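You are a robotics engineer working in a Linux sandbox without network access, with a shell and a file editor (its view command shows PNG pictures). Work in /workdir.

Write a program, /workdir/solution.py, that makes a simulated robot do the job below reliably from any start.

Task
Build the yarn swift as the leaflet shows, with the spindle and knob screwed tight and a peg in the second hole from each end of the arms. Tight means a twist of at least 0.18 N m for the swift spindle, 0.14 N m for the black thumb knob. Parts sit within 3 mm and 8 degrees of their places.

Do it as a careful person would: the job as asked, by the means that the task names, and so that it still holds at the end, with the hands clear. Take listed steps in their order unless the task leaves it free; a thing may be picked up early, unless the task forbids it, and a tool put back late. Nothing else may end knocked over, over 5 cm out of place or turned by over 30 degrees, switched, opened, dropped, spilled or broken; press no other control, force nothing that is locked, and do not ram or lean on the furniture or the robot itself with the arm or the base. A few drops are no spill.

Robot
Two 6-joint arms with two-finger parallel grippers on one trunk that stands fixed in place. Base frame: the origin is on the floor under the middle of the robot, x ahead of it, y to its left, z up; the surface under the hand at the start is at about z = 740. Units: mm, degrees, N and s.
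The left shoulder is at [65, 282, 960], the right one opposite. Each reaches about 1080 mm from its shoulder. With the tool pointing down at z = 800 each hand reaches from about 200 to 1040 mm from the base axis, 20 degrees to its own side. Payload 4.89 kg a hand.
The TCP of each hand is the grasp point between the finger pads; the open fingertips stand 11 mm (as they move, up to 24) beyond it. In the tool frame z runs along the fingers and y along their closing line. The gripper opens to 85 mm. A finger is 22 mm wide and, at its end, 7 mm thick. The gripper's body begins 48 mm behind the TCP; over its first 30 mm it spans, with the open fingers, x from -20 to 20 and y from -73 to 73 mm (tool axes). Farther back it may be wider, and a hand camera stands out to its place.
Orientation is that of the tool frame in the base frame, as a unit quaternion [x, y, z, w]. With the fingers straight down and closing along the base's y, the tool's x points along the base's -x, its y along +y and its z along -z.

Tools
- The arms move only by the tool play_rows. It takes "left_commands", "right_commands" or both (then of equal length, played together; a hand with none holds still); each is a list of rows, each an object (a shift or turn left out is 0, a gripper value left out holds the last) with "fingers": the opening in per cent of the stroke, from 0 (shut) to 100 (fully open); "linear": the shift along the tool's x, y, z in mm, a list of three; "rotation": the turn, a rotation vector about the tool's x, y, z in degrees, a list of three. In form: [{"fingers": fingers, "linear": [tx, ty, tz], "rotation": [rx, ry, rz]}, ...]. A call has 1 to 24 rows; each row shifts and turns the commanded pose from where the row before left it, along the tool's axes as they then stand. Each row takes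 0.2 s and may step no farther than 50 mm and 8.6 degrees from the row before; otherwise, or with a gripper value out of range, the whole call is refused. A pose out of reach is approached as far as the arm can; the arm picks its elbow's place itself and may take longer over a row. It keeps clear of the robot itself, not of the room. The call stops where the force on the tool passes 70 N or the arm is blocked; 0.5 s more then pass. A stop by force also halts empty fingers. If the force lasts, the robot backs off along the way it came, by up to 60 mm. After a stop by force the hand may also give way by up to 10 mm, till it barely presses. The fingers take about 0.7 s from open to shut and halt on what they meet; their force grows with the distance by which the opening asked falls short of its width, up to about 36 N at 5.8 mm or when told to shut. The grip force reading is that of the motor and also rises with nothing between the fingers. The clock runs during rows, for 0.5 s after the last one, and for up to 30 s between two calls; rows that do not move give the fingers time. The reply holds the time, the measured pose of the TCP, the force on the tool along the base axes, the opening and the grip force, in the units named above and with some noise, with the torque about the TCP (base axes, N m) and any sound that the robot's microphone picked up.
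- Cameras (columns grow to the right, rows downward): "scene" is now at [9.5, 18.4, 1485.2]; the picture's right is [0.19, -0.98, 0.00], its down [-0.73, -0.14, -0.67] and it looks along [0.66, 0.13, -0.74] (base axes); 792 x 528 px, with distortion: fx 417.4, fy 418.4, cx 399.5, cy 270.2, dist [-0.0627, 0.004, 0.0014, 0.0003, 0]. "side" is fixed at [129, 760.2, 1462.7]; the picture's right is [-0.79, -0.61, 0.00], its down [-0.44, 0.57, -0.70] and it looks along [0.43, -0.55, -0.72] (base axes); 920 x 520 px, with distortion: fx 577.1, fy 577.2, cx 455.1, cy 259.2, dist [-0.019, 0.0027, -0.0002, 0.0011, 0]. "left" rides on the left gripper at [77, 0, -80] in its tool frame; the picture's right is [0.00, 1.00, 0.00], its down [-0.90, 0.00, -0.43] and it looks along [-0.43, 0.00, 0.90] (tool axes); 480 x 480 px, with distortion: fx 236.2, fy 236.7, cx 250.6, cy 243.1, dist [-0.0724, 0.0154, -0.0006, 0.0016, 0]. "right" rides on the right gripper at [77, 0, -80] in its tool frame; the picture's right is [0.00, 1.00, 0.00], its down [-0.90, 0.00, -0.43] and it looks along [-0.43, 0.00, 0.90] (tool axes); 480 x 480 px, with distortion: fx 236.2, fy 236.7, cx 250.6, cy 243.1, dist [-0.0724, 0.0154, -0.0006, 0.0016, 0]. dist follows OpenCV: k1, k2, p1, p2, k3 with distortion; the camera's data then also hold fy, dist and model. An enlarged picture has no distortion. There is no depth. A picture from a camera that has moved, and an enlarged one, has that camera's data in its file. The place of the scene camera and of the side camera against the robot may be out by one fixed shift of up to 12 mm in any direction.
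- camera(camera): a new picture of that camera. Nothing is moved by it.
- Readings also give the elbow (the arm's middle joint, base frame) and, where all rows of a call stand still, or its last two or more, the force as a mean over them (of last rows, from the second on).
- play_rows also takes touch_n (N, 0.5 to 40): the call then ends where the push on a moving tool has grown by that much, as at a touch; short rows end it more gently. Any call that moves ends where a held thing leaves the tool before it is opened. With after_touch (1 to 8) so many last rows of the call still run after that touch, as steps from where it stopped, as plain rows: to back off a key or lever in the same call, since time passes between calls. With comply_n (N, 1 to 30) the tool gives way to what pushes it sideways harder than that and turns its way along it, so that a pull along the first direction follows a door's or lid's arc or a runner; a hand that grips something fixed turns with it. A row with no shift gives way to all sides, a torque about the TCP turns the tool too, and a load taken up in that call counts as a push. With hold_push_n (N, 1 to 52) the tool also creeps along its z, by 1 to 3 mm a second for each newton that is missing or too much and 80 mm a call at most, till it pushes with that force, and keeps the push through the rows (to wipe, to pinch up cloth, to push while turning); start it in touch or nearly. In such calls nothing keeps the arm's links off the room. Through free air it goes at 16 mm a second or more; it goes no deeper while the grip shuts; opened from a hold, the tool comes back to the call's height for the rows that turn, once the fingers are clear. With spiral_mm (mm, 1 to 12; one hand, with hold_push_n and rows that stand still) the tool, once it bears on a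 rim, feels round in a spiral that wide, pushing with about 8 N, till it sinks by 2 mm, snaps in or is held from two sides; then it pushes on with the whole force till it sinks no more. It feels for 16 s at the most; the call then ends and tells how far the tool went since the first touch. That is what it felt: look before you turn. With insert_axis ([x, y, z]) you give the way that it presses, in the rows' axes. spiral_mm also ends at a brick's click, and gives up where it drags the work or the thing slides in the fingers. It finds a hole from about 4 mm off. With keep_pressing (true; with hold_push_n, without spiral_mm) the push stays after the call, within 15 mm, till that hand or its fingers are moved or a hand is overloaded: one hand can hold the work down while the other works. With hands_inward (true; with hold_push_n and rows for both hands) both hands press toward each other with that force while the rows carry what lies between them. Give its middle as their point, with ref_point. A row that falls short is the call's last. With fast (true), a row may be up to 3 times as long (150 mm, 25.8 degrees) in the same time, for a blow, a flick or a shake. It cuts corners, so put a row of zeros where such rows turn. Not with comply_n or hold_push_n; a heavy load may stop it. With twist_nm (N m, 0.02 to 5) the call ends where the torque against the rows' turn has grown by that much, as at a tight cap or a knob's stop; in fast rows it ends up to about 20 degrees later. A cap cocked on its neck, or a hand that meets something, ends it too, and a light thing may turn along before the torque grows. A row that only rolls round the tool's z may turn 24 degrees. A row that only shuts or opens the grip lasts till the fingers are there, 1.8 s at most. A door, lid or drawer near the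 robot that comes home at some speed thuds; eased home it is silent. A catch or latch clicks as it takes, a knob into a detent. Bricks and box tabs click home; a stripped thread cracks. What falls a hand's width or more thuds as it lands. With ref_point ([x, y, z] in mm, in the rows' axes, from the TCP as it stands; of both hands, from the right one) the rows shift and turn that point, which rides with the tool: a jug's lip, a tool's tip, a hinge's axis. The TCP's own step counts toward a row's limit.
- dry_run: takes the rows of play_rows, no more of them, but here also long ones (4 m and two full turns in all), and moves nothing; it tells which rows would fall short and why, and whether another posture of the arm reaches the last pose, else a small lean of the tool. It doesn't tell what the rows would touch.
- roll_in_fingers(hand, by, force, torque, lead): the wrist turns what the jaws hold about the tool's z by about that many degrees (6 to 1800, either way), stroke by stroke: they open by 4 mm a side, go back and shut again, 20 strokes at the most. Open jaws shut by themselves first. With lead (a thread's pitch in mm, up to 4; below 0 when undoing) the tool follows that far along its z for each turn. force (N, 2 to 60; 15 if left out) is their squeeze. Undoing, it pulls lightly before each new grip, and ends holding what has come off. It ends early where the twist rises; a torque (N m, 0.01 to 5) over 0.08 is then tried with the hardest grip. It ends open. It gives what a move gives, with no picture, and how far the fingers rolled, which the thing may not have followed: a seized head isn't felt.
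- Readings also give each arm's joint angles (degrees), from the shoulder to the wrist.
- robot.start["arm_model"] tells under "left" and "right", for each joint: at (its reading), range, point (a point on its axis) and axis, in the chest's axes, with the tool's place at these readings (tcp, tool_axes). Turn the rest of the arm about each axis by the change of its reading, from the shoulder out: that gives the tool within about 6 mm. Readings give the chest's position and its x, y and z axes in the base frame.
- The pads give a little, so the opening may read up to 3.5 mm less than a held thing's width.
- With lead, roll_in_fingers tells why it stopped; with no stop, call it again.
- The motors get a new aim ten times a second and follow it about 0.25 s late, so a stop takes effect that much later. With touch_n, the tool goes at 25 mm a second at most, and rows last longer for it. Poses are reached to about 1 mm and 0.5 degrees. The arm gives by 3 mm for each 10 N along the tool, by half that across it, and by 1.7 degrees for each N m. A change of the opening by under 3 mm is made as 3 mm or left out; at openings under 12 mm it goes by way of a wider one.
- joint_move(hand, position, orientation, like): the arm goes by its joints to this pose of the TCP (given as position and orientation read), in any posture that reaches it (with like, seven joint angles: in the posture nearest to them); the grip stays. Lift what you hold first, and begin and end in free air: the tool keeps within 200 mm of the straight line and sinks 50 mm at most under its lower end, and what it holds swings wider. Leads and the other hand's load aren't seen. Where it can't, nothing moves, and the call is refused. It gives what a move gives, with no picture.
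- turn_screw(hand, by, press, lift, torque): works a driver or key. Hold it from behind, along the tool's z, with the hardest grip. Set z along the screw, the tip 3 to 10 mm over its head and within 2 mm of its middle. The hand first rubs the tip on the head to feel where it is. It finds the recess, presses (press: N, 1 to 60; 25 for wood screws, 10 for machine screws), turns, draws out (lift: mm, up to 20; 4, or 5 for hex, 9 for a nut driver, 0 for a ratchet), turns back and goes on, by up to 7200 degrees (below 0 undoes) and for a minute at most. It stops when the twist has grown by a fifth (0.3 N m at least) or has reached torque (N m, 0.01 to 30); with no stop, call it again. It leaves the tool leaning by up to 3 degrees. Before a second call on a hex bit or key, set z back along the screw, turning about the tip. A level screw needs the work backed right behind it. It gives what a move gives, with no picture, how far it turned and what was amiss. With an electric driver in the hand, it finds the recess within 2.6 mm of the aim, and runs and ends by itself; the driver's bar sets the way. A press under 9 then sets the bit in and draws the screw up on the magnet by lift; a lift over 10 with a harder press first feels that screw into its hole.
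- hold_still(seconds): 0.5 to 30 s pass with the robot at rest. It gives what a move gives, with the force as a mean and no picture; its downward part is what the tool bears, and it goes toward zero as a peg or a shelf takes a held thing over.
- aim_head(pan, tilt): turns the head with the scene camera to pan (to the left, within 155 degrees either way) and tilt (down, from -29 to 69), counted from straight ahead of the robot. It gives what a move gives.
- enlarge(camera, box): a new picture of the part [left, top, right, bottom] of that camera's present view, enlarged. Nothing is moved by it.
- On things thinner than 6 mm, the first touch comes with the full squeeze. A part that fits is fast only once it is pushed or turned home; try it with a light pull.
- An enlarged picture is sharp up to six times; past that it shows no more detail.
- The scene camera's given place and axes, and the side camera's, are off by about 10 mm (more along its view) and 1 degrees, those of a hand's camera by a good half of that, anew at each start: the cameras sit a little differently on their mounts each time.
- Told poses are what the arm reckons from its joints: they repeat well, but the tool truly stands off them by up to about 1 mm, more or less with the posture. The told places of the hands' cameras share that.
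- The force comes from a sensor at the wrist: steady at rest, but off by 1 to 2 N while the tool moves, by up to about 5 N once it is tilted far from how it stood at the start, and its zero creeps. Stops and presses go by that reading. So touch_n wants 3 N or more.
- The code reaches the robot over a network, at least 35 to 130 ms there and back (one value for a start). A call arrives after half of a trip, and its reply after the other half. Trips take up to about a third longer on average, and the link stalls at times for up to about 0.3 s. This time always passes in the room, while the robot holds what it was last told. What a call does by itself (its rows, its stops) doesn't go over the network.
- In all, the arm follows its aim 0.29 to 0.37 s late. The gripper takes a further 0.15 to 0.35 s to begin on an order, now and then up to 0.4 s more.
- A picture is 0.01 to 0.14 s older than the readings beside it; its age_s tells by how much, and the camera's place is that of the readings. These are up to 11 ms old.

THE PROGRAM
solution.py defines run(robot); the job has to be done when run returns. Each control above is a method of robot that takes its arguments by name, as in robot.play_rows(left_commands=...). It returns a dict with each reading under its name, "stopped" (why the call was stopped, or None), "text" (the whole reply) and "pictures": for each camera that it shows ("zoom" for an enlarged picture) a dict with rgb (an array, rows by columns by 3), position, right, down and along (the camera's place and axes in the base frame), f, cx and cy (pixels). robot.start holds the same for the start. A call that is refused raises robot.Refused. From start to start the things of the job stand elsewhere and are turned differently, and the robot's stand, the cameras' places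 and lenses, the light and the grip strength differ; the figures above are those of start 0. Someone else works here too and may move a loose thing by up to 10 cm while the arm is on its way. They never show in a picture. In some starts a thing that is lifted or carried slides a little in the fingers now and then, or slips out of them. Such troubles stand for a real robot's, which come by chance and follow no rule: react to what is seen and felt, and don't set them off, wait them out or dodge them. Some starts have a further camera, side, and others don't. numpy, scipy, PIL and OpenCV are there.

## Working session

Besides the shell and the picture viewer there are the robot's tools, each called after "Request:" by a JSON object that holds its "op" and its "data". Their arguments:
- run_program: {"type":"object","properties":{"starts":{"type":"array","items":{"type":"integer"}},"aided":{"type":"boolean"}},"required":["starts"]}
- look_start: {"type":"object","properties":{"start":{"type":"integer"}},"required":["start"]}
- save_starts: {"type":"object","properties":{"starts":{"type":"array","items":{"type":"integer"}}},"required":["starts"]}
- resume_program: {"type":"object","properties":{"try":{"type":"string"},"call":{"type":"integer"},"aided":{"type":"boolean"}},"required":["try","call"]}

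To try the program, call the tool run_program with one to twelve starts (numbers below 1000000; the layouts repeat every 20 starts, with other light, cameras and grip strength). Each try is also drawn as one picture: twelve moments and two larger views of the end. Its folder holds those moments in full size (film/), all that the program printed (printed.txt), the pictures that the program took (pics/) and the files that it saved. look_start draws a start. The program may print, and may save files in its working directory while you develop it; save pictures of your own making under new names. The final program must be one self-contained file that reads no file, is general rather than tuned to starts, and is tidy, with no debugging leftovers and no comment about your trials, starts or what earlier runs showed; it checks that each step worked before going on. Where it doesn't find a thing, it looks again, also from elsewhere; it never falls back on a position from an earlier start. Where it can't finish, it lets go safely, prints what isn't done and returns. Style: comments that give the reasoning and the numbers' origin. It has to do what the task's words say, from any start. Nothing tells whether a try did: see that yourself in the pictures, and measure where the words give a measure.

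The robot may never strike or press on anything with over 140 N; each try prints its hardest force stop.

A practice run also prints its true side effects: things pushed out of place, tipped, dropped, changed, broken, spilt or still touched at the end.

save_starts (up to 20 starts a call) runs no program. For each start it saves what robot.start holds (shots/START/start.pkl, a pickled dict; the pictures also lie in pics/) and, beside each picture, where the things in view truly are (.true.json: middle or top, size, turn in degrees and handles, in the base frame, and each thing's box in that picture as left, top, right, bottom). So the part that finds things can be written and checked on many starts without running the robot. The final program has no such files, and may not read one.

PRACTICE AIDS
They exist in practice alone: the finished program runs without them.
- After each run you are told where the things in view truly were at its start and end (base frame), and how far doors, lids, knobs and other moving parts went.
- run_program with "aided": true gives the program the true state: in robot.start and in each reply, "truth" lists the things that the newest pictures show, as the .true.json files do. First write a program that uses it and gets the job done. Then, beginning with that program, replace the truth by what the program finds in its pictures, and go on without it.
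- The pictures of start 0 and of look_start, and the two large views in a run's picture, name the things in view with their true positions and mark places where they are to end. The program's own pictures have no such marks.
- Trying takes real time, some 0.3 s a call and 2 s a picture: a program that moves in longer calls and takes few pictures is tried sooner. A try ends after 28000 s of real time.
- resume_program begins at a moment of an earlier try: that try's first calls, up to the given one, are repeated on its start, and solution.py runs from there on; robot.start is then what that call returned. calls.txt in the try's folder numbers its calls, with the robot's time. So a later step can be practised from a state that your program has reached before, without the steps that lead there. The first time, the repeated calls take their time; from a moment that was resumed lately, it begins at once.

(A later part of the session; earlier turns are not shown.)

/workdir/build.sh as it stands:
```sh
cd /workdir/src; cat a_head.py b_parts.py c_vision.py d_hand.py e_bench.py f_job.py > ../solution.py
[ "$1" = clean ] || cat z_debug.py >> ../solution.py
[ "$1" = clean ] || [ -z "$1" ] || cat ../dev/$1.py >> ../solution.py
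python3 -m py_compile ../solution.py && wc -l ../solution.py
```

```bash
cd /workdir && sh build.sh && wc -l src/*.py && cat src/a_head.py src/b_parts.py
```

```text
1809 ../solution.py
  107 src/a_head.py
  152 src/b_parts.py
  276 src/c_vision.py
  212 src/d_hand.py
  443 src/e_bench.py
  532 src/f_job.py
   87 src/z_debug.py
 1809 total
"""Builds the yarn swift in the leaflet's order.

Units are mm, degrees and newtons, in the robot's base frame.  The left hand
handles the four bars and the right hand the small parts.  Every part is found
by its colour, measured by laying its outline over the edges in pictures of the
hand cameras, measured again in the fingers, set down under a touch guard and
then looked for in its seat.
"""
from collections import namedtuple

import cv2
import numpy as np
from scipy.optimize import least_squares
from scipy.spatial.transform import Rotation

TABLE = 740.0  # height of the table, from the robot's description
X, Y, Z = np.eye(3)
RANDOM = np.random.default_rng(0)


class Trouble(Exception):
    """A step went wrong in a way that a new attempt may put right."""


class Slipped(Trouble):
    """A part has fallen out of the fingers."""


class GiveUp(Exception):
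    """The job cannot be finished."""


# ------------------------------------------------------------------ geometry

def turn(vector):
    """Rotation matrix (or a stack of them) for a rotation vector in degrees."""
    return Rotation.from_rotvec(vector, degrees=True).as_matrix()


def turn_of(matrix):
    return Rotation.from_matrix(matrix).as_rotvec(degrees=True)


def unit(vector):
    return vector / (np.linalg.norm(vector, axis=-1, keepdims=True) + 1e-9)


def heading(vector):
    return float(np.degrees(np.arctan2(vector[1], vector[0])))


def wrap(angle, period=360.0):
    return (angle + period / 2) % period - period / 2


def tilt_of(axis):
    """Angle between an axis and the vertical."""
    return float(np.degrees(np.arccos(np.clip(axis[2], -1, 1))))


def at_height(point, z):
    return np.array([point[0], point[1], z], float)


class Pose(namedtuple("Pose", "p R")):
    """A place and a set of axes; `a @ b` is pose b taken in the frame of a."""

    def __matmul__(self, other):
        return Pose(self.p + self.R @ other.p, self.R @ other.R)

    def inverse(self):
        return Pose(-self.R.T @ self.p, self.R.T)

    def shifted(self, shift):
        return Pose(self.p + shift, self.R)

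    def points(self, local):
        return self.p + np.asarray(local, float) @ self.R.T

    def moved(self, local):
        """The same axes at a point that is given in them."""
        return Pose(self.points(local), self.R)

    @property
    def axis(self):
        return self.R[:, 2]

    @property
    def tilt(self):
        return tilt_of(self.axis)

    @property
    def yaw(self):
        return heading(self.R[:, 0])


def upright(point, yaw=0.0):
    return Pose(np.array(point, float), turn(Z * yaw))


def downward(yaw=0.0, pitch=0.0):
    """Tool axes, fingers down.  At yaw 0 the camera is on the robot's side.

    A positive pitch raises the camera and points the fingers toward its side.
    """
    return turn(Z * yaw) @ np.diag([-1.0, 1.0, -1.0]) @ turn(Y * pitch)


# --------------------------------------------------------------------- parts
# A part's origin is the middle of its underside; z is up and a bar lies along
# x.  Sizes were measured on the kit's parts.  An outline is a list of points
# with their tangents, one row of six numbers each.

def arc(centre, radius, count, span=360.0, u=X, v=Y):
    angle = np.radians(((np.arange(count) + 0.5) / count - 0.5) * span)[:, None]
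    return np.hstack([centre + radius * (np.cos(angle) * u + np.sin(angle) * v),
                      np.cos(angle) * v - np.sin(angle) * u])


def line(start, end, count):
    start, end = np.array(start, float), np.array(end, float)
    share = ((np.arange(count) + 0.5) / count)[:, None]
    return np.hstack([start + share * (end - start), np.tile(unit(end - start), (count, 1))])


class Bar:
    """A foot or an arm, with a half-lap notch in its top or its underside."""
    round = tall = False

    def __init__(self, name, colour, length, width, height, holes, notch_up):
        self.name, self.colour, self.holes, self.notch_up = name, colour, holes, notch_up
        self.length, self.width, self.height, self.bare = length, width, height, self

    def outline(self, eye):
        end, side, top = self.length / 2, self.width / 2, self.height
        notch = side + 0.5
        edges = []
        for s in (1, -1):
            # The edges have a 1.5 mm chamfer; a side that faces the camera
            # shows its lower edge as well.
            levels = [(side, top - 1.4)] + [(side, 1.0)] * int(s * eye[1] > side + 20)
            for y, z in levels:
                edges += [line([k * (notch + 2), s * y, z], [k * (end - 8), s * y, z], 16) for k in (1, -1)]
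            edges.append(line([s * end, 8 - side, top - 1], [s * end, side - 8, top - 1], 6))
            if self.notch_up:
                edges += [line([s * notch, 3 - side, top], [s * notch, side - 3, top], 6),
                          line([3 - notch, s * side, top / 2], [notch - 3, s * side, top / 2], 4)]
        for x, radius in self.holes:
            z = (top / 2 if self.notch_up and x == 0 else top) - (1.0 if radius > 3.55 else 0.0)
            edges.append(arc([x, 0, z], radius, 24 if x == 0 else 12))
        return np.vstack(edges)

    def contains(self, points):
        """A bar's outline leaves out by itself what the bar hides."""
        return np.zeros(points.shape[:-1], bool)

    def patches(self, lying=False):
        """Points that show the part's colour, and points that must not."""
        end, top = self.length / 2, self.height
        along = np.linspace(10 - end, end - 10, 14)
        inside = [[x, s * (self.width / 2 - 6), top] for x in along for s in (1, -1)]
        outside = [[s * (end + gap), y, top] for s in (1, -1) for gap in (8, 16) for y in (-6, 6)]
        outside += [[x, s * (self.width / 2 + 8), top] for x in along[1::4] for s in (1, -1)]
        return np.array(inside), np.array(outside)

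    def body(self):
        """Points over the part's surface, for clearance checks."""
        return np.array([[x, y, z] for x in np.linspace(-0.5, 0.5, 61) * self.length
                         for y in np.linspace(-0.5, 0.5, 5) * self.width for z in (0, self.height)])


class Round:
    """A turned part.  Its outline is drawn with x pointing toward the camera.

    circles are its sharp edges (radius, z), walls its solid stretches (radius,
    z, radius, z), ball is (radius, z), and face is the (radius, z) of the
    coloured top that the search looks for.  stem holds the circles and walls
    of a lower end that a socket or hole hides; `bare` is the part with them.
    """
    round = True

    def __init__(self, name, colour, width, height, circles, walls=(), ball=None, face=None, stem=None):
        self.name, self.colour, self.width, self.height = name, colour, width, height
        self.circles, self.walls, self.ball = circles, walls, ball
        self.face = face or (width / 2, height)
        self.length, self.tall = max(width, height), height > 2 * width
        self.bare = self if stem is None else Round(name, colour, width, height, circles + stem[0],
                                                    walls + stem[1], ball, face)

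    def lower_end(self, top):
        """The bare part up to that height."""
        return Round(self.name, None, self.width, top, [c for c in self.bare.circles if c[1] <= top],
                     [w for w in self.bare.walls if w[3] <= top])

    def outline(self, eye):
        edges = [arc(Z * z, r, int(12 + 2 * r)) for r, z in self.circles]
        for r0, z0, r1, z1 in self.walls:
            edges += [line([0, s * r0, z0], [0, s * r1, z1], int(2 + (z1 - z0) / 3)) for s in (1, -1)]
        if self.ball:
            r, z = self.ball
            edges.append(arc(Z * z, r, 36, span=260, u=np.cross(unit(eye - Z * z), Y)))
        return np.vstack(edges)

    def contains(self, points):
        """Which points lie more than 0.5 mm deep in the part."""
        radius, height = np.hypot(points[..., 0], points[..., 1]) + 0.5, points[..., 2]
        inside = [(z0 < height) & (height < z1) & (radius < r0 + (r1 - r0) * (height - z0) / (z1 - z0))
                  for r0, z0, r1, z1 in self.walls]
        if self.ball:
            inside.append(np.hypot(radius, height - self.ball[1]) < self.ball[0])
        return np.any(inside + [height < -1e3], axis=0)

    def patches(self, lying=False):
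        if self.ball or lying:
            flanks = [(r0, z) for r0, z0, _, z1 in self.walls for z in np.arange(z0 + 2, z1 - 1, 5.0)]
            inside = [[0, s * 0.4 * r, z] for r, z in flanks for s in (1, -1)]
            outside = [[0, s * (r + 6), z] for r, z in flanks for s in (1, -1)]
            return np.array(inside), np.array(outside + [[0, s, self.height + 6] for s in (-4, 4)])
        r, z = self.face
        return arc(Z * z, max(r - 4, 8.5), 12)[:, :3], arc(Z * z, r + 5, 12, span=240, u=-X)[:, :3]

    def body(self):
        return np.vstack([arc(Z * z, r0, 12)[:, :3] for r0, z0, _, z1 in self.bare.walls
                          for z in np.linspace(z0, z1, int(2 + (z1 - z0) / 10))]
                         + [arc(Z * self.height, 5, 6)[:, :3]])


ARM_HOLES = [(s * x, 5.0) for x in (95, 128, 161) for s in (1, -1)]
SECOND_HOLE = 128.0  # from the middle of an arm: the second hole from its end

NOTCHED_FOOT = Bar("notched foot", "pale", 280, 40, 24, [(0, 3.55)], notch_up=True)
CROSS_FOOT = Bar("cross foot", "dark", 280, 40, 24, [(0, 3.6)], notch_up=False)
PALE_ARM = Bar("pale arm", "pale", 360, 34, 18, [(0, 4.4)] + ARM_HOLES, notch_up=True)
DARK_ARM = Bar("dark arm", "dark", 360, 34, 18, [(0, 4.4)] + ARM_HOLES, notch_up=False)
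SPACER = Round("spacer", "pale", 34, 22, [(17, 20.8), (4.4, 20.8), (17, 0.6), (4.4, 1.2)], [(17, 1.5, 17, 20.5)])
RING = Round("nylon ring", "white", 42, 9, [(21, 7.8), (4.4, 7.8), (21, 0.3)], [(21, 0.8, 21, 7.4)])
WASHER = Round("brass washer", "brass", 24, 9, [(12, 8.1), (11.2, 9), (4.4, 8.1), (5.2, 9), (11.9, 0.5)],
               [(12, 0.8, 12, 7.7)])
KNOB = Round("thumb knob", "black", 30, 20, [(14, 19.4), (14.8, 14), (14.9, 0.6), (3.6, 0)], [(15, 1, 15, 17)])
SPINDLE = Round("spindle", "steel", 26, 108, [(12.4, 37.8), (2.85, 108.3), (12.6, 22.1)],
                [(3.9, 39, 3.9, 106), (13, 22.6, 13, 37.4)], face=(13, 38), stem=([(2.2, 0.5)], [(3, 1.5, 3, 21)]))
PEG = Round("peg", "pale", 18, 106, [], [(8, 17, 8, 42), (8, 42, 6.6, 86)], ball=(9.2, 97),
            stem=([(8, 16.1), (3.9, 0.3)], [(4.55, 1.5, 4.55, 15)]))
SOCKET = Round("socket", "black", 18, 16, [], [(9, 0, 9, 16)])

# Single features to aim at, each with its origin in the plane of its mouth.
FOOT_HOLE = Round("foot's hole", None, 7, 0, [(3.55, 0)])
PEG_HOLE = Round("peg hole", None, 10, 0, [(5, -1)])
ROD_TIP = Round("rod's tip", None, 8, 0, [(2.85, 0.3)], [(3.9, -12, 3.9, -2)])
KNOB_BORE = Round("knob's bore", None, 7, 0, [(3.6, 0)])


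def middle(part, pose):
    return pose.moved(Z * part.height / 2)


def about_middle(part, pose, rotation):
    """The part's pose after a turn about its middle, given in its own axes."""
    return (middle(part, pose) @ Pose(np.zeros(3), turn(rotation))).moved(-Z * part.height / 2)
```

```bash
cd /workdir && cat src/d_hand.py src/e_bench.py
```

```text
# --------------------------------------------------------------------- hands

STROKE = 85.0  # full opening of the fingers


def reach(opening):
    """How far the fingertips stand beyond the TCP; they swing on 57 mm links."""
    return 24.1 - 57.15 + np.sqrt(57.15 ** 2 - (opening / 2 - 6) ** 2)


def hand_boxes(opening):
    """The gripper as boxes (x from, x to, |y| up to, z up to) in the tool frame."""
    half, tip = opening / 2, reach(opening)
    return [(-11, 11, half + 7, tip),        # pads, and what they close on
            (-11, 11, half + 13, tip - 7),   # their carriers
            (-15, 15, half + 34, tip - 42),  # knuckles
            (-20, 20, 73, -45),              # body
            (-54, 98, 22, -76),              # cable block and camera
            (-36, 36, 40, -95),              # flange
            (-70, 70, 70, -180)]             # wrist


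def clearance(tool, boxes, points):
    """Least distance of any point from the boxes; below 0 where they overlap."""
    x, y, z = tool.inverse().points(points).T
    return min(np.max([x0 - x, x - x1, np.abs(y) - y1, z - z1], axis=0).min() for x0, x1, y1, z1 in boxes)


def yaw_of(tool):
    return heading(-tool.R[:, 0])


def backed(tool, distance):
    return tool.shifted(-tool.axis * distance)


def between(start, end, step, swing=8.0):
    """Poses along the straight way from start to end.

    The yaw runs through 0 and never through 180, where the wrist's last joint
    has its limit.  8 degrees a row stays under the 8.6 that a row may turn.
    """
    yaws = yaw_of(start), yaw_of(end)
    leans = [turn(-Z * yaw) @ pose.R for yaw, pose in zip(yaws, (start, end))]
    change = turn_of(leans[0].T @ leans[1])
    count = int(np.ceil(max(np.linalg.norm(end.p - start.p) / step,
                            (np.linalg.norm(change) + abs(yaws[1] - yaws[0])) / swing, 1)))
    return [Pose(start.p + (end.p - start.p) * k,
                 turn(Z * (yaws[0] + (yaws[1] - yaws[0]) * k)) @ leans[0] @ turn(change * k))
            for k in np.linspace(0, 1, count + 1)]


def rows_along(poses):
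    steps = [a.inverse() @ b for a, b in zip(poses, poses[1:])]
    return [{"linear": step.p.tolist(), "rotation": turn_of(step.R).tolist()} for step in steps]


class Hand:
    """One arm with its gripper and camera."""

    def __init__(self, robot, side):
        self.robot, self.side = robot, side
        self.outward = 1 if side == "left" else -1
        self.base = np.array([60.0, 420.0 * self.outward, 960.0])  # where the arm's first two axes meet
        self.mount = np.zeros(6)
        self.part = self.held = None  # what it holds, and that part's pose in the tool frame
        self.origin = None            # where that part lay, and the yaw at which it was taken
        self.read(robot.hold_still(seconds=0.5))
        self.lens = self.view()
        self.eye = self.pose.inverse() @ self.lens.told

    def read(self, reply):
        self.pose = Pose(np.array(reply[self.side + "_position"], float),
                         Rotation.from_quat(reply[self.side + "_orientation"]).as_matrix())
        self.width = float(reply[self.side + "_width"])
        self.force = np.array(reply[self.side + "_contact_force"], float)
        self.torque = np.array(reply[self.side + "_torque"], float)

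    def play(self, rows, **options):
        """Plays rows; tells whether the touch or twist that was asked for ended them."""
        for k in range(0, len(rows), 24):
            reply = self.robot.play_rows(**{self.side + "_commands": rows[k:k + 24]}, **options)
            self.read(reply)
            why = reply["stopped"]
            if self.part and (self.width < 3 or why and "left the tool" in why):
                name, self.part = self.part.name, None
                raise Slipped(f"the {name} slipped out of the fingers")
            if why and ("touch_n" in options or "twist_nm" in options):
                return True
            if why:
                raise Trouble(f"the {self.side} arm {why}")
        return False

    def go(self, target, step=None, **options):
        step = step or (30.0 if self.part else 45.0)
        return self.play(rows_along(between(self.pose, target, step)), **options)

    def settle(self, target):
        """Goes to a pose, and corrects for the millimetre that a move lands off."""
        for _ in range(3):
            self.go(target, 10.0)
            if np.linalg.norm(self.pose.p - target.p) < 0.6:
                return
        if np.linalg.norm(self.pose.p - target.p) > 2.5:
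            raise Trouble(f"the {self.side} arm cannot reach its pose")

    def land(self, point):
        """Brings the held part's origin exactly to a point, with 4 mm of free air round it.

        A joint ignores a change of under 0.06 degrees, a millimetre at the hand.
        So each correction is made by way of a detour, which moves all joints.
        """
        detour = turn(Z * heading(self.pose.p - self.base)) @ [-4, 4, 4]
        for _ in range(4):
            self.play([{"linear": (self.pose.R.T @ shift).tolist()}
                       for shift in (point - self.load.p + detour, -detour)])
            if np.linalg.norm((point - self.load.p)[:2]) < 0.25:
                return

    def lower(self, z, step, **options):
        """Takes the held part straight down (or up) to a height; sideways it then keeps to 0.3 mm."""
        return self.go(self.pose.shifted(Z * (z - self.load.p[2])), step, **options)

    def feel(self):
        """The mean force at rest, which is steady to about 0.15 N."""
        self.play([{}] * 4)
        return self.force

    @property
    def load(self):
        return self.pose @ self.held

    def overreach(self, tool):
        """The level shift by which a pose lies too far out; zero if it is in reach.

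        From the arm's model: two links of 817 mm in all, one of 100 that stands
        133 to the side, and the wrist 242 behind the TCP.  The links are taken
        27 mm shorter, so that the arm is never quite stretched.
        """
        way = backed(tool, 242).p - self.base
        limit = np.hypot(np.sqrt(max(805 ** 2 - way[2] ** 2, 0)) + 85, 133)
        way[2] = 0
        return unit(way) * max(np.linalg.norm(way) - limit, 0)

    def swing(self, centre, angle, sink=0.0, step=8.0):
        """Rows that turn the tool about the vertical through `centre`, sinking meanwhile."""
        shares = np.linspace(0, 1, int(np.ceil(abs(angle) / step)) + 1)
        local = self.pose.shifted(-centre)
        return rows_along([upright(centre - Z * sink * k, angle * k) @ local for k in shares])

    def roll(self, yaw, step=23.0):
        """Rows that roll a downward tool to that yaw; such rows may turn 24 degrees."""
        angle = yaw_of(self.pose) - yaw
        count = int(np.ceil(abs(angle) / step)) or 1
        return [{"rotation": [0, 0, angle / count]}] * count

    def open(self, opening=STROKE):
        self.part = None
        self.play([{"fingers": min(100.0, 100 * opening / STROKE)}])

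    def shut(self):
        self.play([{"fingers": 0}])

    def view(self, at=None, size=None):
        """A whole picture, or an enlarged one about `size` mm wide round a point."""
        if at is None:
            return View(self.robot.camera(camera=self.side)["pictures"][self.side], self.mount)
        q = (self.pose @ self.eye @ Pose(self.mount[:3], turn(self.mount[3:]))).inverse().points(at)
        side = self.lens.rgb.shape[0]
        # Past six times, an enlargement shows nothing more.
        half = np.clip(self.lens.focal[0] * size / max(q[2], 1.0), side / 6, side - 2) / 2
        u, v = np.clip(self.lens.pixels(q), half, side - half)
        box = [int(u - half), int(v - half), int(u + half), int(v + half)]
        return View(self.robot.enlarge(camera=self.side, box=box)["pictures"]["zoom"], self.mount)

    def view_of(self, part, pose):
        """A picture that suits the part: whole for a bar, enlarged otherwise."""
        if not part.round:
            return self.view()
        return self.view(pose.points(Z * part.height * 0.6), 60 + part.length * (1.0 if pose.tilt > 45 else 0.5))

    def boxes(self):
        """The gripper's boxes, and one round what it holds."""
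        boxes = hand_boxes(self.width)
        if self.part:
            x, y, z = self.held.points(self.part.body()).T
            boxes.append((x.min(), x.max(), np.abs(y).max(), z.max()))
        return boxes

    def holding_pose(self, goal, yaw):
        """The tool pose that puts the held part at `goal`, the tool's yaw near `yaw`.

        A round part may be spun about its axis at will, a bar by half turns.
        """
        spin = wrap(heading(goal.R.T @ turn(Z * yaw) @ Y) - heading(self.held.R.T @ Y))
        spin = spin if self.part.round else 180 * round(spin / 180)
        return goal @ upright((0, 0, 0), spin) @ self.held.inverse()

    def measure_grip(self):
        """Measures how the part sits in the fingers; it can slide and pivot on the pads."""
        part, pads = self.part, backed(self.pose, 8 - reach(self.width))
        view = self.view(self.load.points(Z * 62), 125) if part.tall else self.view_of(part, self.load)
        # One view confuses the tool's x with its z; what slides does so mainly downward.
        spread = (2.5 if part.round else 1.5, 2, 7, 2.5, 9, 0 if part.round else 1.5)
        pose, quality = fit(part.bare, [view], self.load, spread, pads, effort=5000)
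        if quality < 0.4 or np.linalg.norm(pose.p - self.load.p) > 5:
            wide = fit(part.bare, [view], self.load, np.multiply(spread, (3, 1, 2.3, 1, 2, 1)), pads, effort=20000)
            pose, quality = wide if wide[1] > quality + 0.04 else (pose, quality)
        if quality < 0.25:
            raise Trouble(f"the {part.name} does not sit in the fingers as it should")
        self.held = self.pose.inverse() @ pose


# ------------------------------------------------------- finding and picking

BARS = (NOTCHED_FOOT, CROSS_FOOT, PALE_ARM, DARK_ARM)
SMALL = (SPINDLE, PEG, SPACER, RING, WASHER, KNOB)
TOPPLING = (SPINDLE, PEG, SPACER, KNOB)  # these can come to rest on their sides
BOARD = 6.0     # thickness of the parts boards
SOCKETED = 7.0  # height at which spindle and pegs stand in their sockets
GOOD = 0.33     # least quality of a true fit; clutter reaches about 0.25
LIKELY = 0.27   # in a whole picture a true part has a merit of 0.3 to 0.8 ...
POSSIBLE = 0.15  # ... and less only in shadow or half hidden

# Width at the place gripped, and heights of the fingertips above the part's
# underside, the best first.  Flat parts are taken nearly to the ground, since
# they may slide; spindle and pegs so that their tops stay clear of the palm.
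GRIPS = {NOTCHED_FOOT: (40, (4, 11)), CROSS_FOOT: (40, (4, 11)),
         PALE_ARM: (34, (2.5, 7, 10)), DARK_ARM: (34, (2.5, 7, 10)),
         SPACER: (34, (6,)), RING: (42, (1.5,)), WASHER: (24, (1.5,)), KNOB: (30, (4,)),
         SPINDLE: (8, (50,)), PEG: (15.5, (46,))}
# A bar is held just beside its notch (half a notch 20.5, half a finger 11 and
# 4.5 to spare), which leaves its middle hole in plain view of the camera.
BESIDE_NOTCH = 36.0
# A lying part is taken at this pitch and stands after a quarter turn, at -38.
# Both keep the hand and its camera 25 mm or more over the table.
SLANT = 52.0


def on_side(part, centre, direction):
    """The pose of a round part that lies with its top toward `direction`."""
    return Pose(centre, turn(Z * direction) @ turn(Y * 90)).moved(-Z * part.height / 2)


def room_in(free, cell):
    """For each cell of a map, its distance from the nearest one that is not free."""
    free = cv2.morphologyEx(free.astype(np.uint8), cv2.MORPH_CLOSE, np.ones((3, 3)))
    free[[0, -1]] = free[:, [0, -1]] = 0
    return cv2.distanceTransform(free, cv2.DIST_L2, 5) * cell


class Bench:
    """Knows where the things on the table are, and fetches them."""

    CELL = 4.0
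    GROUND = np.stack(np.meshgrid(np.arange(250, 1050, CELL), np.arange(-750, 650, CELL), [TABLE],
                                  indexing="ij"), axis=-1)[:, :, 0]

    def __init__(self, robot):
        self.left, self.right = Hand(robot, "left"), Hand(robot, "right")
        self.loose = {part: [] for part in BARS + SMALL}  # last seen poses
        self.built = {}    # parts in the swift
        self.pegs = {}     # pegs in the swift, by hole
        self.sockets = []  # the sockets that have been emptied
        self.lost = {}     # the places over which parts left the fingers unplanned
        self.working = None

    def hand_for(self, part):
        return self.right if part.round else self.left

    def other(self, hand):
        return self.left if hand is self.right else self.right

    def fixed(self):
        """What stays where it is, as (part, pose)."""
        return (list(self.built.items()) + [(PEG, pose) for pose in self.pegs.values()]
                + [(SOCKET, pose) for pose in self.sockets])

    def things(self):
        return self.fixed() + [(part, pose) for part, poses in self.loose.items() for pose in poses]

    # ---- moving about

    def obstacles(self, but=None):
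        return np.vstack([pose.points(part.body()) for part, pose in self.things() if pose is not but] + [[0, 0, 0]])

    def travel(self, hand, target):
        """Up, across and down, no higher than it takes to clear all by 12 mm."""
        points, boxes = self.obstacles(), hand.boxes()

        def clear(start, end):
            return all(clearance(pose, boxes, points) > 12 for pose in between(start, end, 15.0))

        if not clear(hand.pose, target):
            for z in max(hand.pose.p[2], target.p[2]) + np.arange(0, 300, 10):
                start, end = (Pose(at_height(pose.p, z), pose.R) for pose in (hand.pose, target))
                if clear(start, end):
                    break
            for pose, low in ((start, hand.pose), (end, target)):
                if z > low.p[2] + 1:
                    hand.go(pose)
        hand.go(target)

    def hover(self, hand, target):
        """Travels to a pose for looking, drawn within reach and raised until it is clear."""
        points, boxes = self.obstacles(), hand.boxes()
        target = target.shifted(-hand.overreach(target))
        while clearance(target, boxes, points) < 14:
            target = target.shifted(Z * 5)
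        self.travel(hand, target)

    def park(self, hand):
        """Out to its own side, above everything, and out of the other's way."""
        self.travel(hand, Pose(np.array([450.0, hand.outward * 480, TABLE + 270]), downward()))

    def use(self, hand):
        """Moves the other hand aside.  The left one waits where it sees the swift from the side."""
        if hand is self.working:
            return
        self.park(self.other(hand))
        if hand is self.right and NOTCHED_FOOT in self.built:
            # Pitched like this, its own fingers hide nothing up to the pegs' tops.
            axes, camera = downward(-90, -45), self.built[NOTCHED_FOOT].p + [0, 450, 330]
< truncated lines 325-396 >
... * 10
        sides = [top + turn(Z * yaw) @ [30, side, 70 if standing else 120] for side in (65, -65)]
        views = []
        for place in sorted(sides, key=lambda p: np.linalg.norm(p - hand.pose.p)):
            self.hover(hand, Pose(place, downward(yaw)))
            views.append(hand.view_of(part, guess))
        return views

    def inspect(self, hand, part, guess, fallen=False):
        """The pose of a loose part from close by, or None if it is not there."""
        views, centre = self.stereo(hand, part, guess), middle(part, guess).p
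        level = upright(centre - Z * part.height / 2, guess.yaw)
        fits = []
        if part.tall and guess.tilt < 45:
            fits.append(fit(part, views, level, (10, 10, 9, 0, 0, 0)))
        elif not part.tall:  # it may lean over a board's edge: a disc by up to 25 degrees
            spread = (12, 12, 8, 30, 30, 0) if part.round else (10, 10, 9, 15, 5, 4)
            fits.append(fit(part, views, level, spread, effort=5000))
            if fallen and guess.tilt < 45:
                fits += [fit(part, views, guess, np.add(spread, (4, 4, 14, 0, 0, 0)), effort=15000) for _ in range(3)]
        if fallen and part in TOPPLING and (guess.tilt > 45 or not part.tall):
            for offset in (0, 180, 0, 180) if part.tall else range(0, 360, 45):
                way = on_side(part, centre, heading(guess.axis) + offset)
                spread = (16, 12, 16, 10, 20, 0) if part.tall else (12, 12, 12, 28, 15, 0)
                fits.append(fit(part.bare, views, way, spread, middle(part, way), effort=8000))
        pose, quality = max(fits, key=lambda pair: pair[1])
        if quality < GOOD:
            return None
        if fallen and part is KNOB and pose.tilt < 45:
            top = about_middle(part, pose, X * 180)
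            if fit(KNOB_BORE, views, top, (2, 2, 2, 0, 0, 0), effort=300)[1] > 0.55:
                return top
        # The way it must be resting tells its height better than the pictures do.
        height = pose.p[2] - TABLE
        # A narrow bar's roll is judged less well than its slope.
        slope, roll = np.degrees(np.abs(pose.R[2, :2]))
        if (pose.tilt < 8 if part.round else slope < 1.8 and roll < 4.5) and height < SOCKETED + 3:
            rest = 0 if height < BOARD / 2 else SOCKETED if part.tall else BOARD
            return upright(at_height(pose.points(Z * part.height), TABLE + rest), pose.yaw)
        return pose

    def note_loose(self, part, pose):
        others = [other for other in self.loose[part] if part is PEG and np.linalg.norm(other.p - pose.p) > 25]
        self.loose[part] = [pose] + others

    def find(self, part):
        """Looks for a part from one place after another, the likeliest sightings first."""
        empty = []
        for number, (hand, place) in enumerate(self.lookouts(part)):
            fallen = part in self.lost or number >= 2
            view, seen = self.survey(hand, place, SMALL if part.round else BARS)
            sightings = [(merit, pose) for merit, pose in seen[part] if merit > (POSSIBLE if fallen else LIKELY)]
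            if part is PEG:  # those nearest the swift first, while there is room beside it
                sightings = [(merit + (2 + pose.p[1] / 300) * (merit > 0.45), pose) for merit, pose in sightings]
            if fallen:
                sightings += self.spot_fallen(part, view)
            tries = 0
            for _, guess in sorted(sightings, key=lambda pair: -pair[0]):
                centre = middle(part, guess).p
                if tries == 3 or any(np.linalg.norm(centre - p) < 12 for p in empty):
                    continue
                pose = self.inspect(hand, part, guess, fallen)
                if pose:
                    self.note_loose(part, pose)
                    return pose
                empty.append(centre)
                tries += 1
        raise GiveUp(f"the {part.name} is nowhere to be seen")

    def calibrate(self, hand, foot, doubt):
        """Finds the camera's mounting error from six views of the foot's hole.

        Turning the hand separates a shift of the camera from the hole's place;
        pitching it and changing the distance separate a turn from a shift.
        """
        notch = Z * NOTCHED_FOOT.height / 2
        self.use(hand)
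        hand.open()
        self.hover(hand, Pose(foot.points(notch) + [50, 0, 230], downward()))
        foot, quality = fit(NOTCHED_FOOT, [hand.view()], foot, (30, 30, 0, 0, 0, 6), effort=6000)
        if quality < GOOD:
            raise Trouble("the notched foot is not where it was")
        hole, height, views, marks = foot.points(notch), foot.points(notch)[2], [], []
        for yaw, pitch, offset in ((0, 0, (50, 0, 230)), (0, 20, (100, 70, 150)), (0, -20, (-40, -70, 150)),
                                   (-50, 0, (40, 0, 140)), (55, 0, (10, 0, 140)), (110, 0, (60, 0, 140))):
            yaw *= -hand.outward
            self.hover(hand, Pose(hole + turn(Z * yaw) @ offset, downward(yaw, pitch)))
            view = hand.view(hole, 90)
            mark, _ = fit(FOOT_HOLE, [view], upright(hole), (24, 24, 0, 0, 0, 0), effort=5000)
            mark, quality = fit(FOOT_HOLE, [view], mark, (2, 2, 12, 0, 0, 0), Pose(mark.p, view.camera.R), effort=300)
            if quality < 0.55:
                raise Trouble("the foot's hole was not seen")
            views.append(view)
            marks.append(np.array(view.project(mark.p)))
            hand.mount, hole, misses = solve_mount(views, marks, height, doubt)
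        # A foot that lay still leaves 0.1 to 0.6 mm.
        if misses.max() > 1.2:
            hand.mount = np.zeros(6)
            raise Trouble("the foot moved while the camera was calibrated")
        return upright(at_height(hole, height) - notch, foot.yaw)

    # ---- picking

    def standing_grasps(self, part, pose, lean=0.0):
        """Ways to take a part that is the right way up, as (cost, pose of the fingertips, margin).

        lean is the least angle by which the fingers are to point away from the camera.
        """
        width, levels = GRIPS[part]
        if part.round:
            pitches = (-lean, -lean - 10) if part.tall else (0, 10, -10, 20, -20)
            ways = [(abs(pitch + lean) / 6, Z * 0, yaw, pitch) for yaw in range(-180, 180, 10) for pitch in pitches]
            margins = (9,) if part.tall else (8, 5)
        else:
            ways = [(0.0, turn(Z * yaw) @ X * BESIDE_NOTCH, yaw, 0) for yaw in (0, 180)]
            margins = (6, 4, 2.5)
        for cost, place, yaw, pitch in ways:
            for level in levels:
                # Pitched fingers dip one corner, so they are held that much higher.
                tips = pose @ Pose(place + Z * (level + 11 * np.sin(np.radians(abs(pitch)))), downward(yaw, pitch))
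                corners = tips.points([[x, y * (width / 2 + 12), 0] for x in (-11, 11) for y in (-1, 1)])
                if corners[:, 2].min() > TABLE + 0.7:
                    for margin in margins:
                        yield cost + (level - levels[0]) / 3 + (margins[0] - margin) / 3, tips, margin

    def fallen_grasps(self, part, pose, slanted):
        """Ways to take a round part on its side or its head: slanted, or else from above."""
        floor = max(pose.points(part.body())[:, 2].min(), TABLE)
        # Along a spindle or peg, the first stretch leaves its lower end in view.
        stations = (60, 50, 72, 84) + (() if slanted else (30, 97)) if part.tall else (part.height / 2,)
        direction = heading(pose.axis)
        if pose.tilt > 135:
            ways = [(0, yaw) for yaw in range(-120, 121, 15)]
        else:  # taken askew, a long part turns into line as the fingers shut
            ways = [(abs(skew) / 8, direction + skew + back) for back in ((0,) if slanted else (0, 180))
                    for skew in ((0, 20, -20) if part.tall and not slanted else (0,))]
        for rank, station in enumerate(stations):
            for cost, yaw in ways:
                for pitch in (SLANT,) if slanted else (0, 15, -15, 30, -30):
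                    tips = backed(Pose(pose.points(Z * station), downward(yaw, pitch)), -1.5 if slanted else -7)
                    tips = tips.shifted(Z * max(floor + 1.2 + 11 * np.sin(np.radians(abs(pitch))) - tips.p[2], 0))
                    for margin in (9,) if cost else (8, 4):
                        yield cost + rank + abs(pitch) / 15 + abs(8 - margin) / 3, tips, margin

    def plan_grasp(self, hand, part, pose, grasps):
        """The plainest grasp in reach with room round the hand, as (tool pose, opening); else None."""
        width, points = GRIPS[part][0], self.obstacles(but=pose)
        points = points[(np.linalg.norm(points - pose.p, axis=1) < 350) | (points[:, 2] == 0)]
        enough, options = 8.0 if part.round else 3.0, []
        for cost, tips, margin in grasps:
            tool, opening = backed(tips, reach(width)), width + 2 * margin
            excess = np.linalg.norm(hand.overreach(tool))
            if abs(yaw_of(tool)) <= 125 and excess < 12:
                room = min(clearance(tool, hand_boxes(opening), points), enough)
                if room > -2:  # the boxes are that much larger than the hand
                    options.append((1.5 * room - cost - abs(yaw_of(tool)) / 60 - excess / 3, tool, opening))
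        return max(options, key=lambda option: option[0])[1:] if options else None

    def pick(self, hand, part, pose, grasp):
        if grasp is None:
            raise Trouble(f"the {part.name} lies so that it cannot be taken")
        (tool, opening), standing = grasp, pose.tilt < 45
        self.use(hand)
        # The hand first stops with its fingertips 16 mm over the part ...
        top = pose.points(part.body())[:, 2].max()
        approach = (top + 16 - tool.points(Z * reach(opening))[2]) / -tool.axis[2]
        hand.open(opening)
        self.travel(hand, backed(tool, approach))
        # ... and looks once more, in case the part has been moved meanwhile.
        seen, quality = fit(part if standing else part.bare, [hand.view_of(part, pose)], pose,
                            (5, 5, 0, 0, 0, 0 if part.round and standing else 2),
                            upright(middle(part, pose).p), effort=1000)
        if quality < GOOD:
            raise Trouble(f"the {part.name} is no longer where it was seen")
        tool = seen @ pose.inverse() @ tool
        hand.settle(backed(tool, approach))
        if hand.go(backed(tool, 7), 5.0, touch_n=6) or hand.go(tool, 1.5, touch_n=6):
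            # A stop just short is at the board, on which the part then rests as well.
            if np.linalg.norm(hand.pose.p - tool.p) > (4 if standing else 7):
                hand.go(backed(tool, approach))
                raise Trouble(f"the fingers met something beside the {part.name}")
        hand.shut()
        if abs(hand.width - GRIPS[part][0]) > 3:
            hand.open(opening)
            hand.go(backed(tool, approach))
            raise Trouble(f"the fingers missed the {part.name}")
        hand.part, hand.held, hand.origin = part, hand.pose.inverse() @ seen, (seen, yaw_of(tool))
        self.loose[part] = [other for other in self.loose[part] if other is not pose]
        if part.tall and standing and abs(pose.p[2] - TABLE - SOCKETED) < 0.1:
            self.sockets.append(upright(at_height(pose.p, TABLE + BOARD)))
        else:
            self.lost.pop(part, None)
        hand.go(hand.pose.shifted(Z * (40 if standing else 80)), 10.0)

    def let_go(self, hand):
        """Opens the fingers and draws them off the part."""
        part = hand.part
        top = hand.load.points(part.body())[:, 2].max()
        hand.open(max(part.width, hand.width) + 14)
        hand.go(hand.pose.shifted(Z * max(20, top + 42 - hand.pose.p[2])), 20.0)

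    def set_down(self, hand, goal, yaw):
        """Sets the held part on the ground at `goal`, and lets go."""
        tool = hand.holding_pose(goal, yaw)
        self.travel(hand, tool.shifted(Z * 30))
        if not hand.go(tool.shifted(Z * 9), 5.0, touch_n=5):
            hand.go(tool.shifted(-Z * 4), 1.0, touch_n=4)
        self.let_go(hand)

    def clear_place(self, hand):
        """A flat, bare place in reach of that hand, with nothing tall where the slanted right hand goes."""
        wish = self.built[NOTCHED_FOOT].p + ([-30, -330, 0] if hand is self.right else [-150, -250, 0])
        view, _ = self.survey(self.right, at_height(wish, TABLE + 330), SMALL)
        tall = self.obstacles()
        tall = tall[tall[:, 2] > TABLE + 35][::8]
        options = []
        for surface, ground in (("table", self.GROUND), ("board", self.GROUND + Z * BOARD)):
            room = room_in(look_up(view.mask(surface), view.project(ground)) > 0.5, self.CELL)
            for place, space in zip(ground[room > 25], room[room > 25]):
                way = tall - place
                blocked = ((np.abs(way[:, 0]) < 90) & (way[:, 1] > -260) & (way[:, 1] < 90)).any()
                blocked |= np.linalg.norm(place - hand.base) > 850
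                options.append((min(space, 70) - 0.08 * np.linalg.norm(place - wish) - 100 * blocked, place))
        if not options:
            raise Trouble("there is no room to lay a part down")
        return max(options, key=lambda option: option[0])[1]

    def fetch(self, part, lean):
        """Takes up a part so that it can be held upright.

        One that has fallen over is laid in a clear place with its top to the
        right, taken there at a slant and given a quarter turn.  One that is on
        its head takes two such turns.  What has rolled out of the right hand's
        reach is brought to the clear place by the left one.
        """
        own, place = self.hand_for(part), None
        for _ in range(6):
            pose = self.find(part)
            standing = pose.tilt < 45
            ready = (place is not None and not standing and np.linalg.norm(middle(part, pose).p - place) < 70
                     and pose.axis[1] < -0.85)
            for hand in (own, self.left):
                grasp = self.plan_grasp(hand, part, pose, self.standing_grasps(part, pose, lean) if standing
                                        else self.fallen_grasps(part, pose, ready or pose.tilt > 135))
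                if grasp:
                    break
            final = hand is own and (standing or ready and part.tall)
            if grasp and not final and place is None:
                place = self.clear_place(hand)
                self.note_loose(part, pose)
            self.pick(hand, part, pose, grasp)
            if final:
                return
            if standing or ready:
                self.set_down(hand, upright(place), 0.0)
            else:
                lying = on_side(part, place + Z * part.width / 2, -90)
                self.set_down(hand, lying, -90.0 if hand.held.axis[0] < 0 else 90.0)
            self.lost[part] = place
        raise Trouble(f"the {part.name} cannot be stood up")
```

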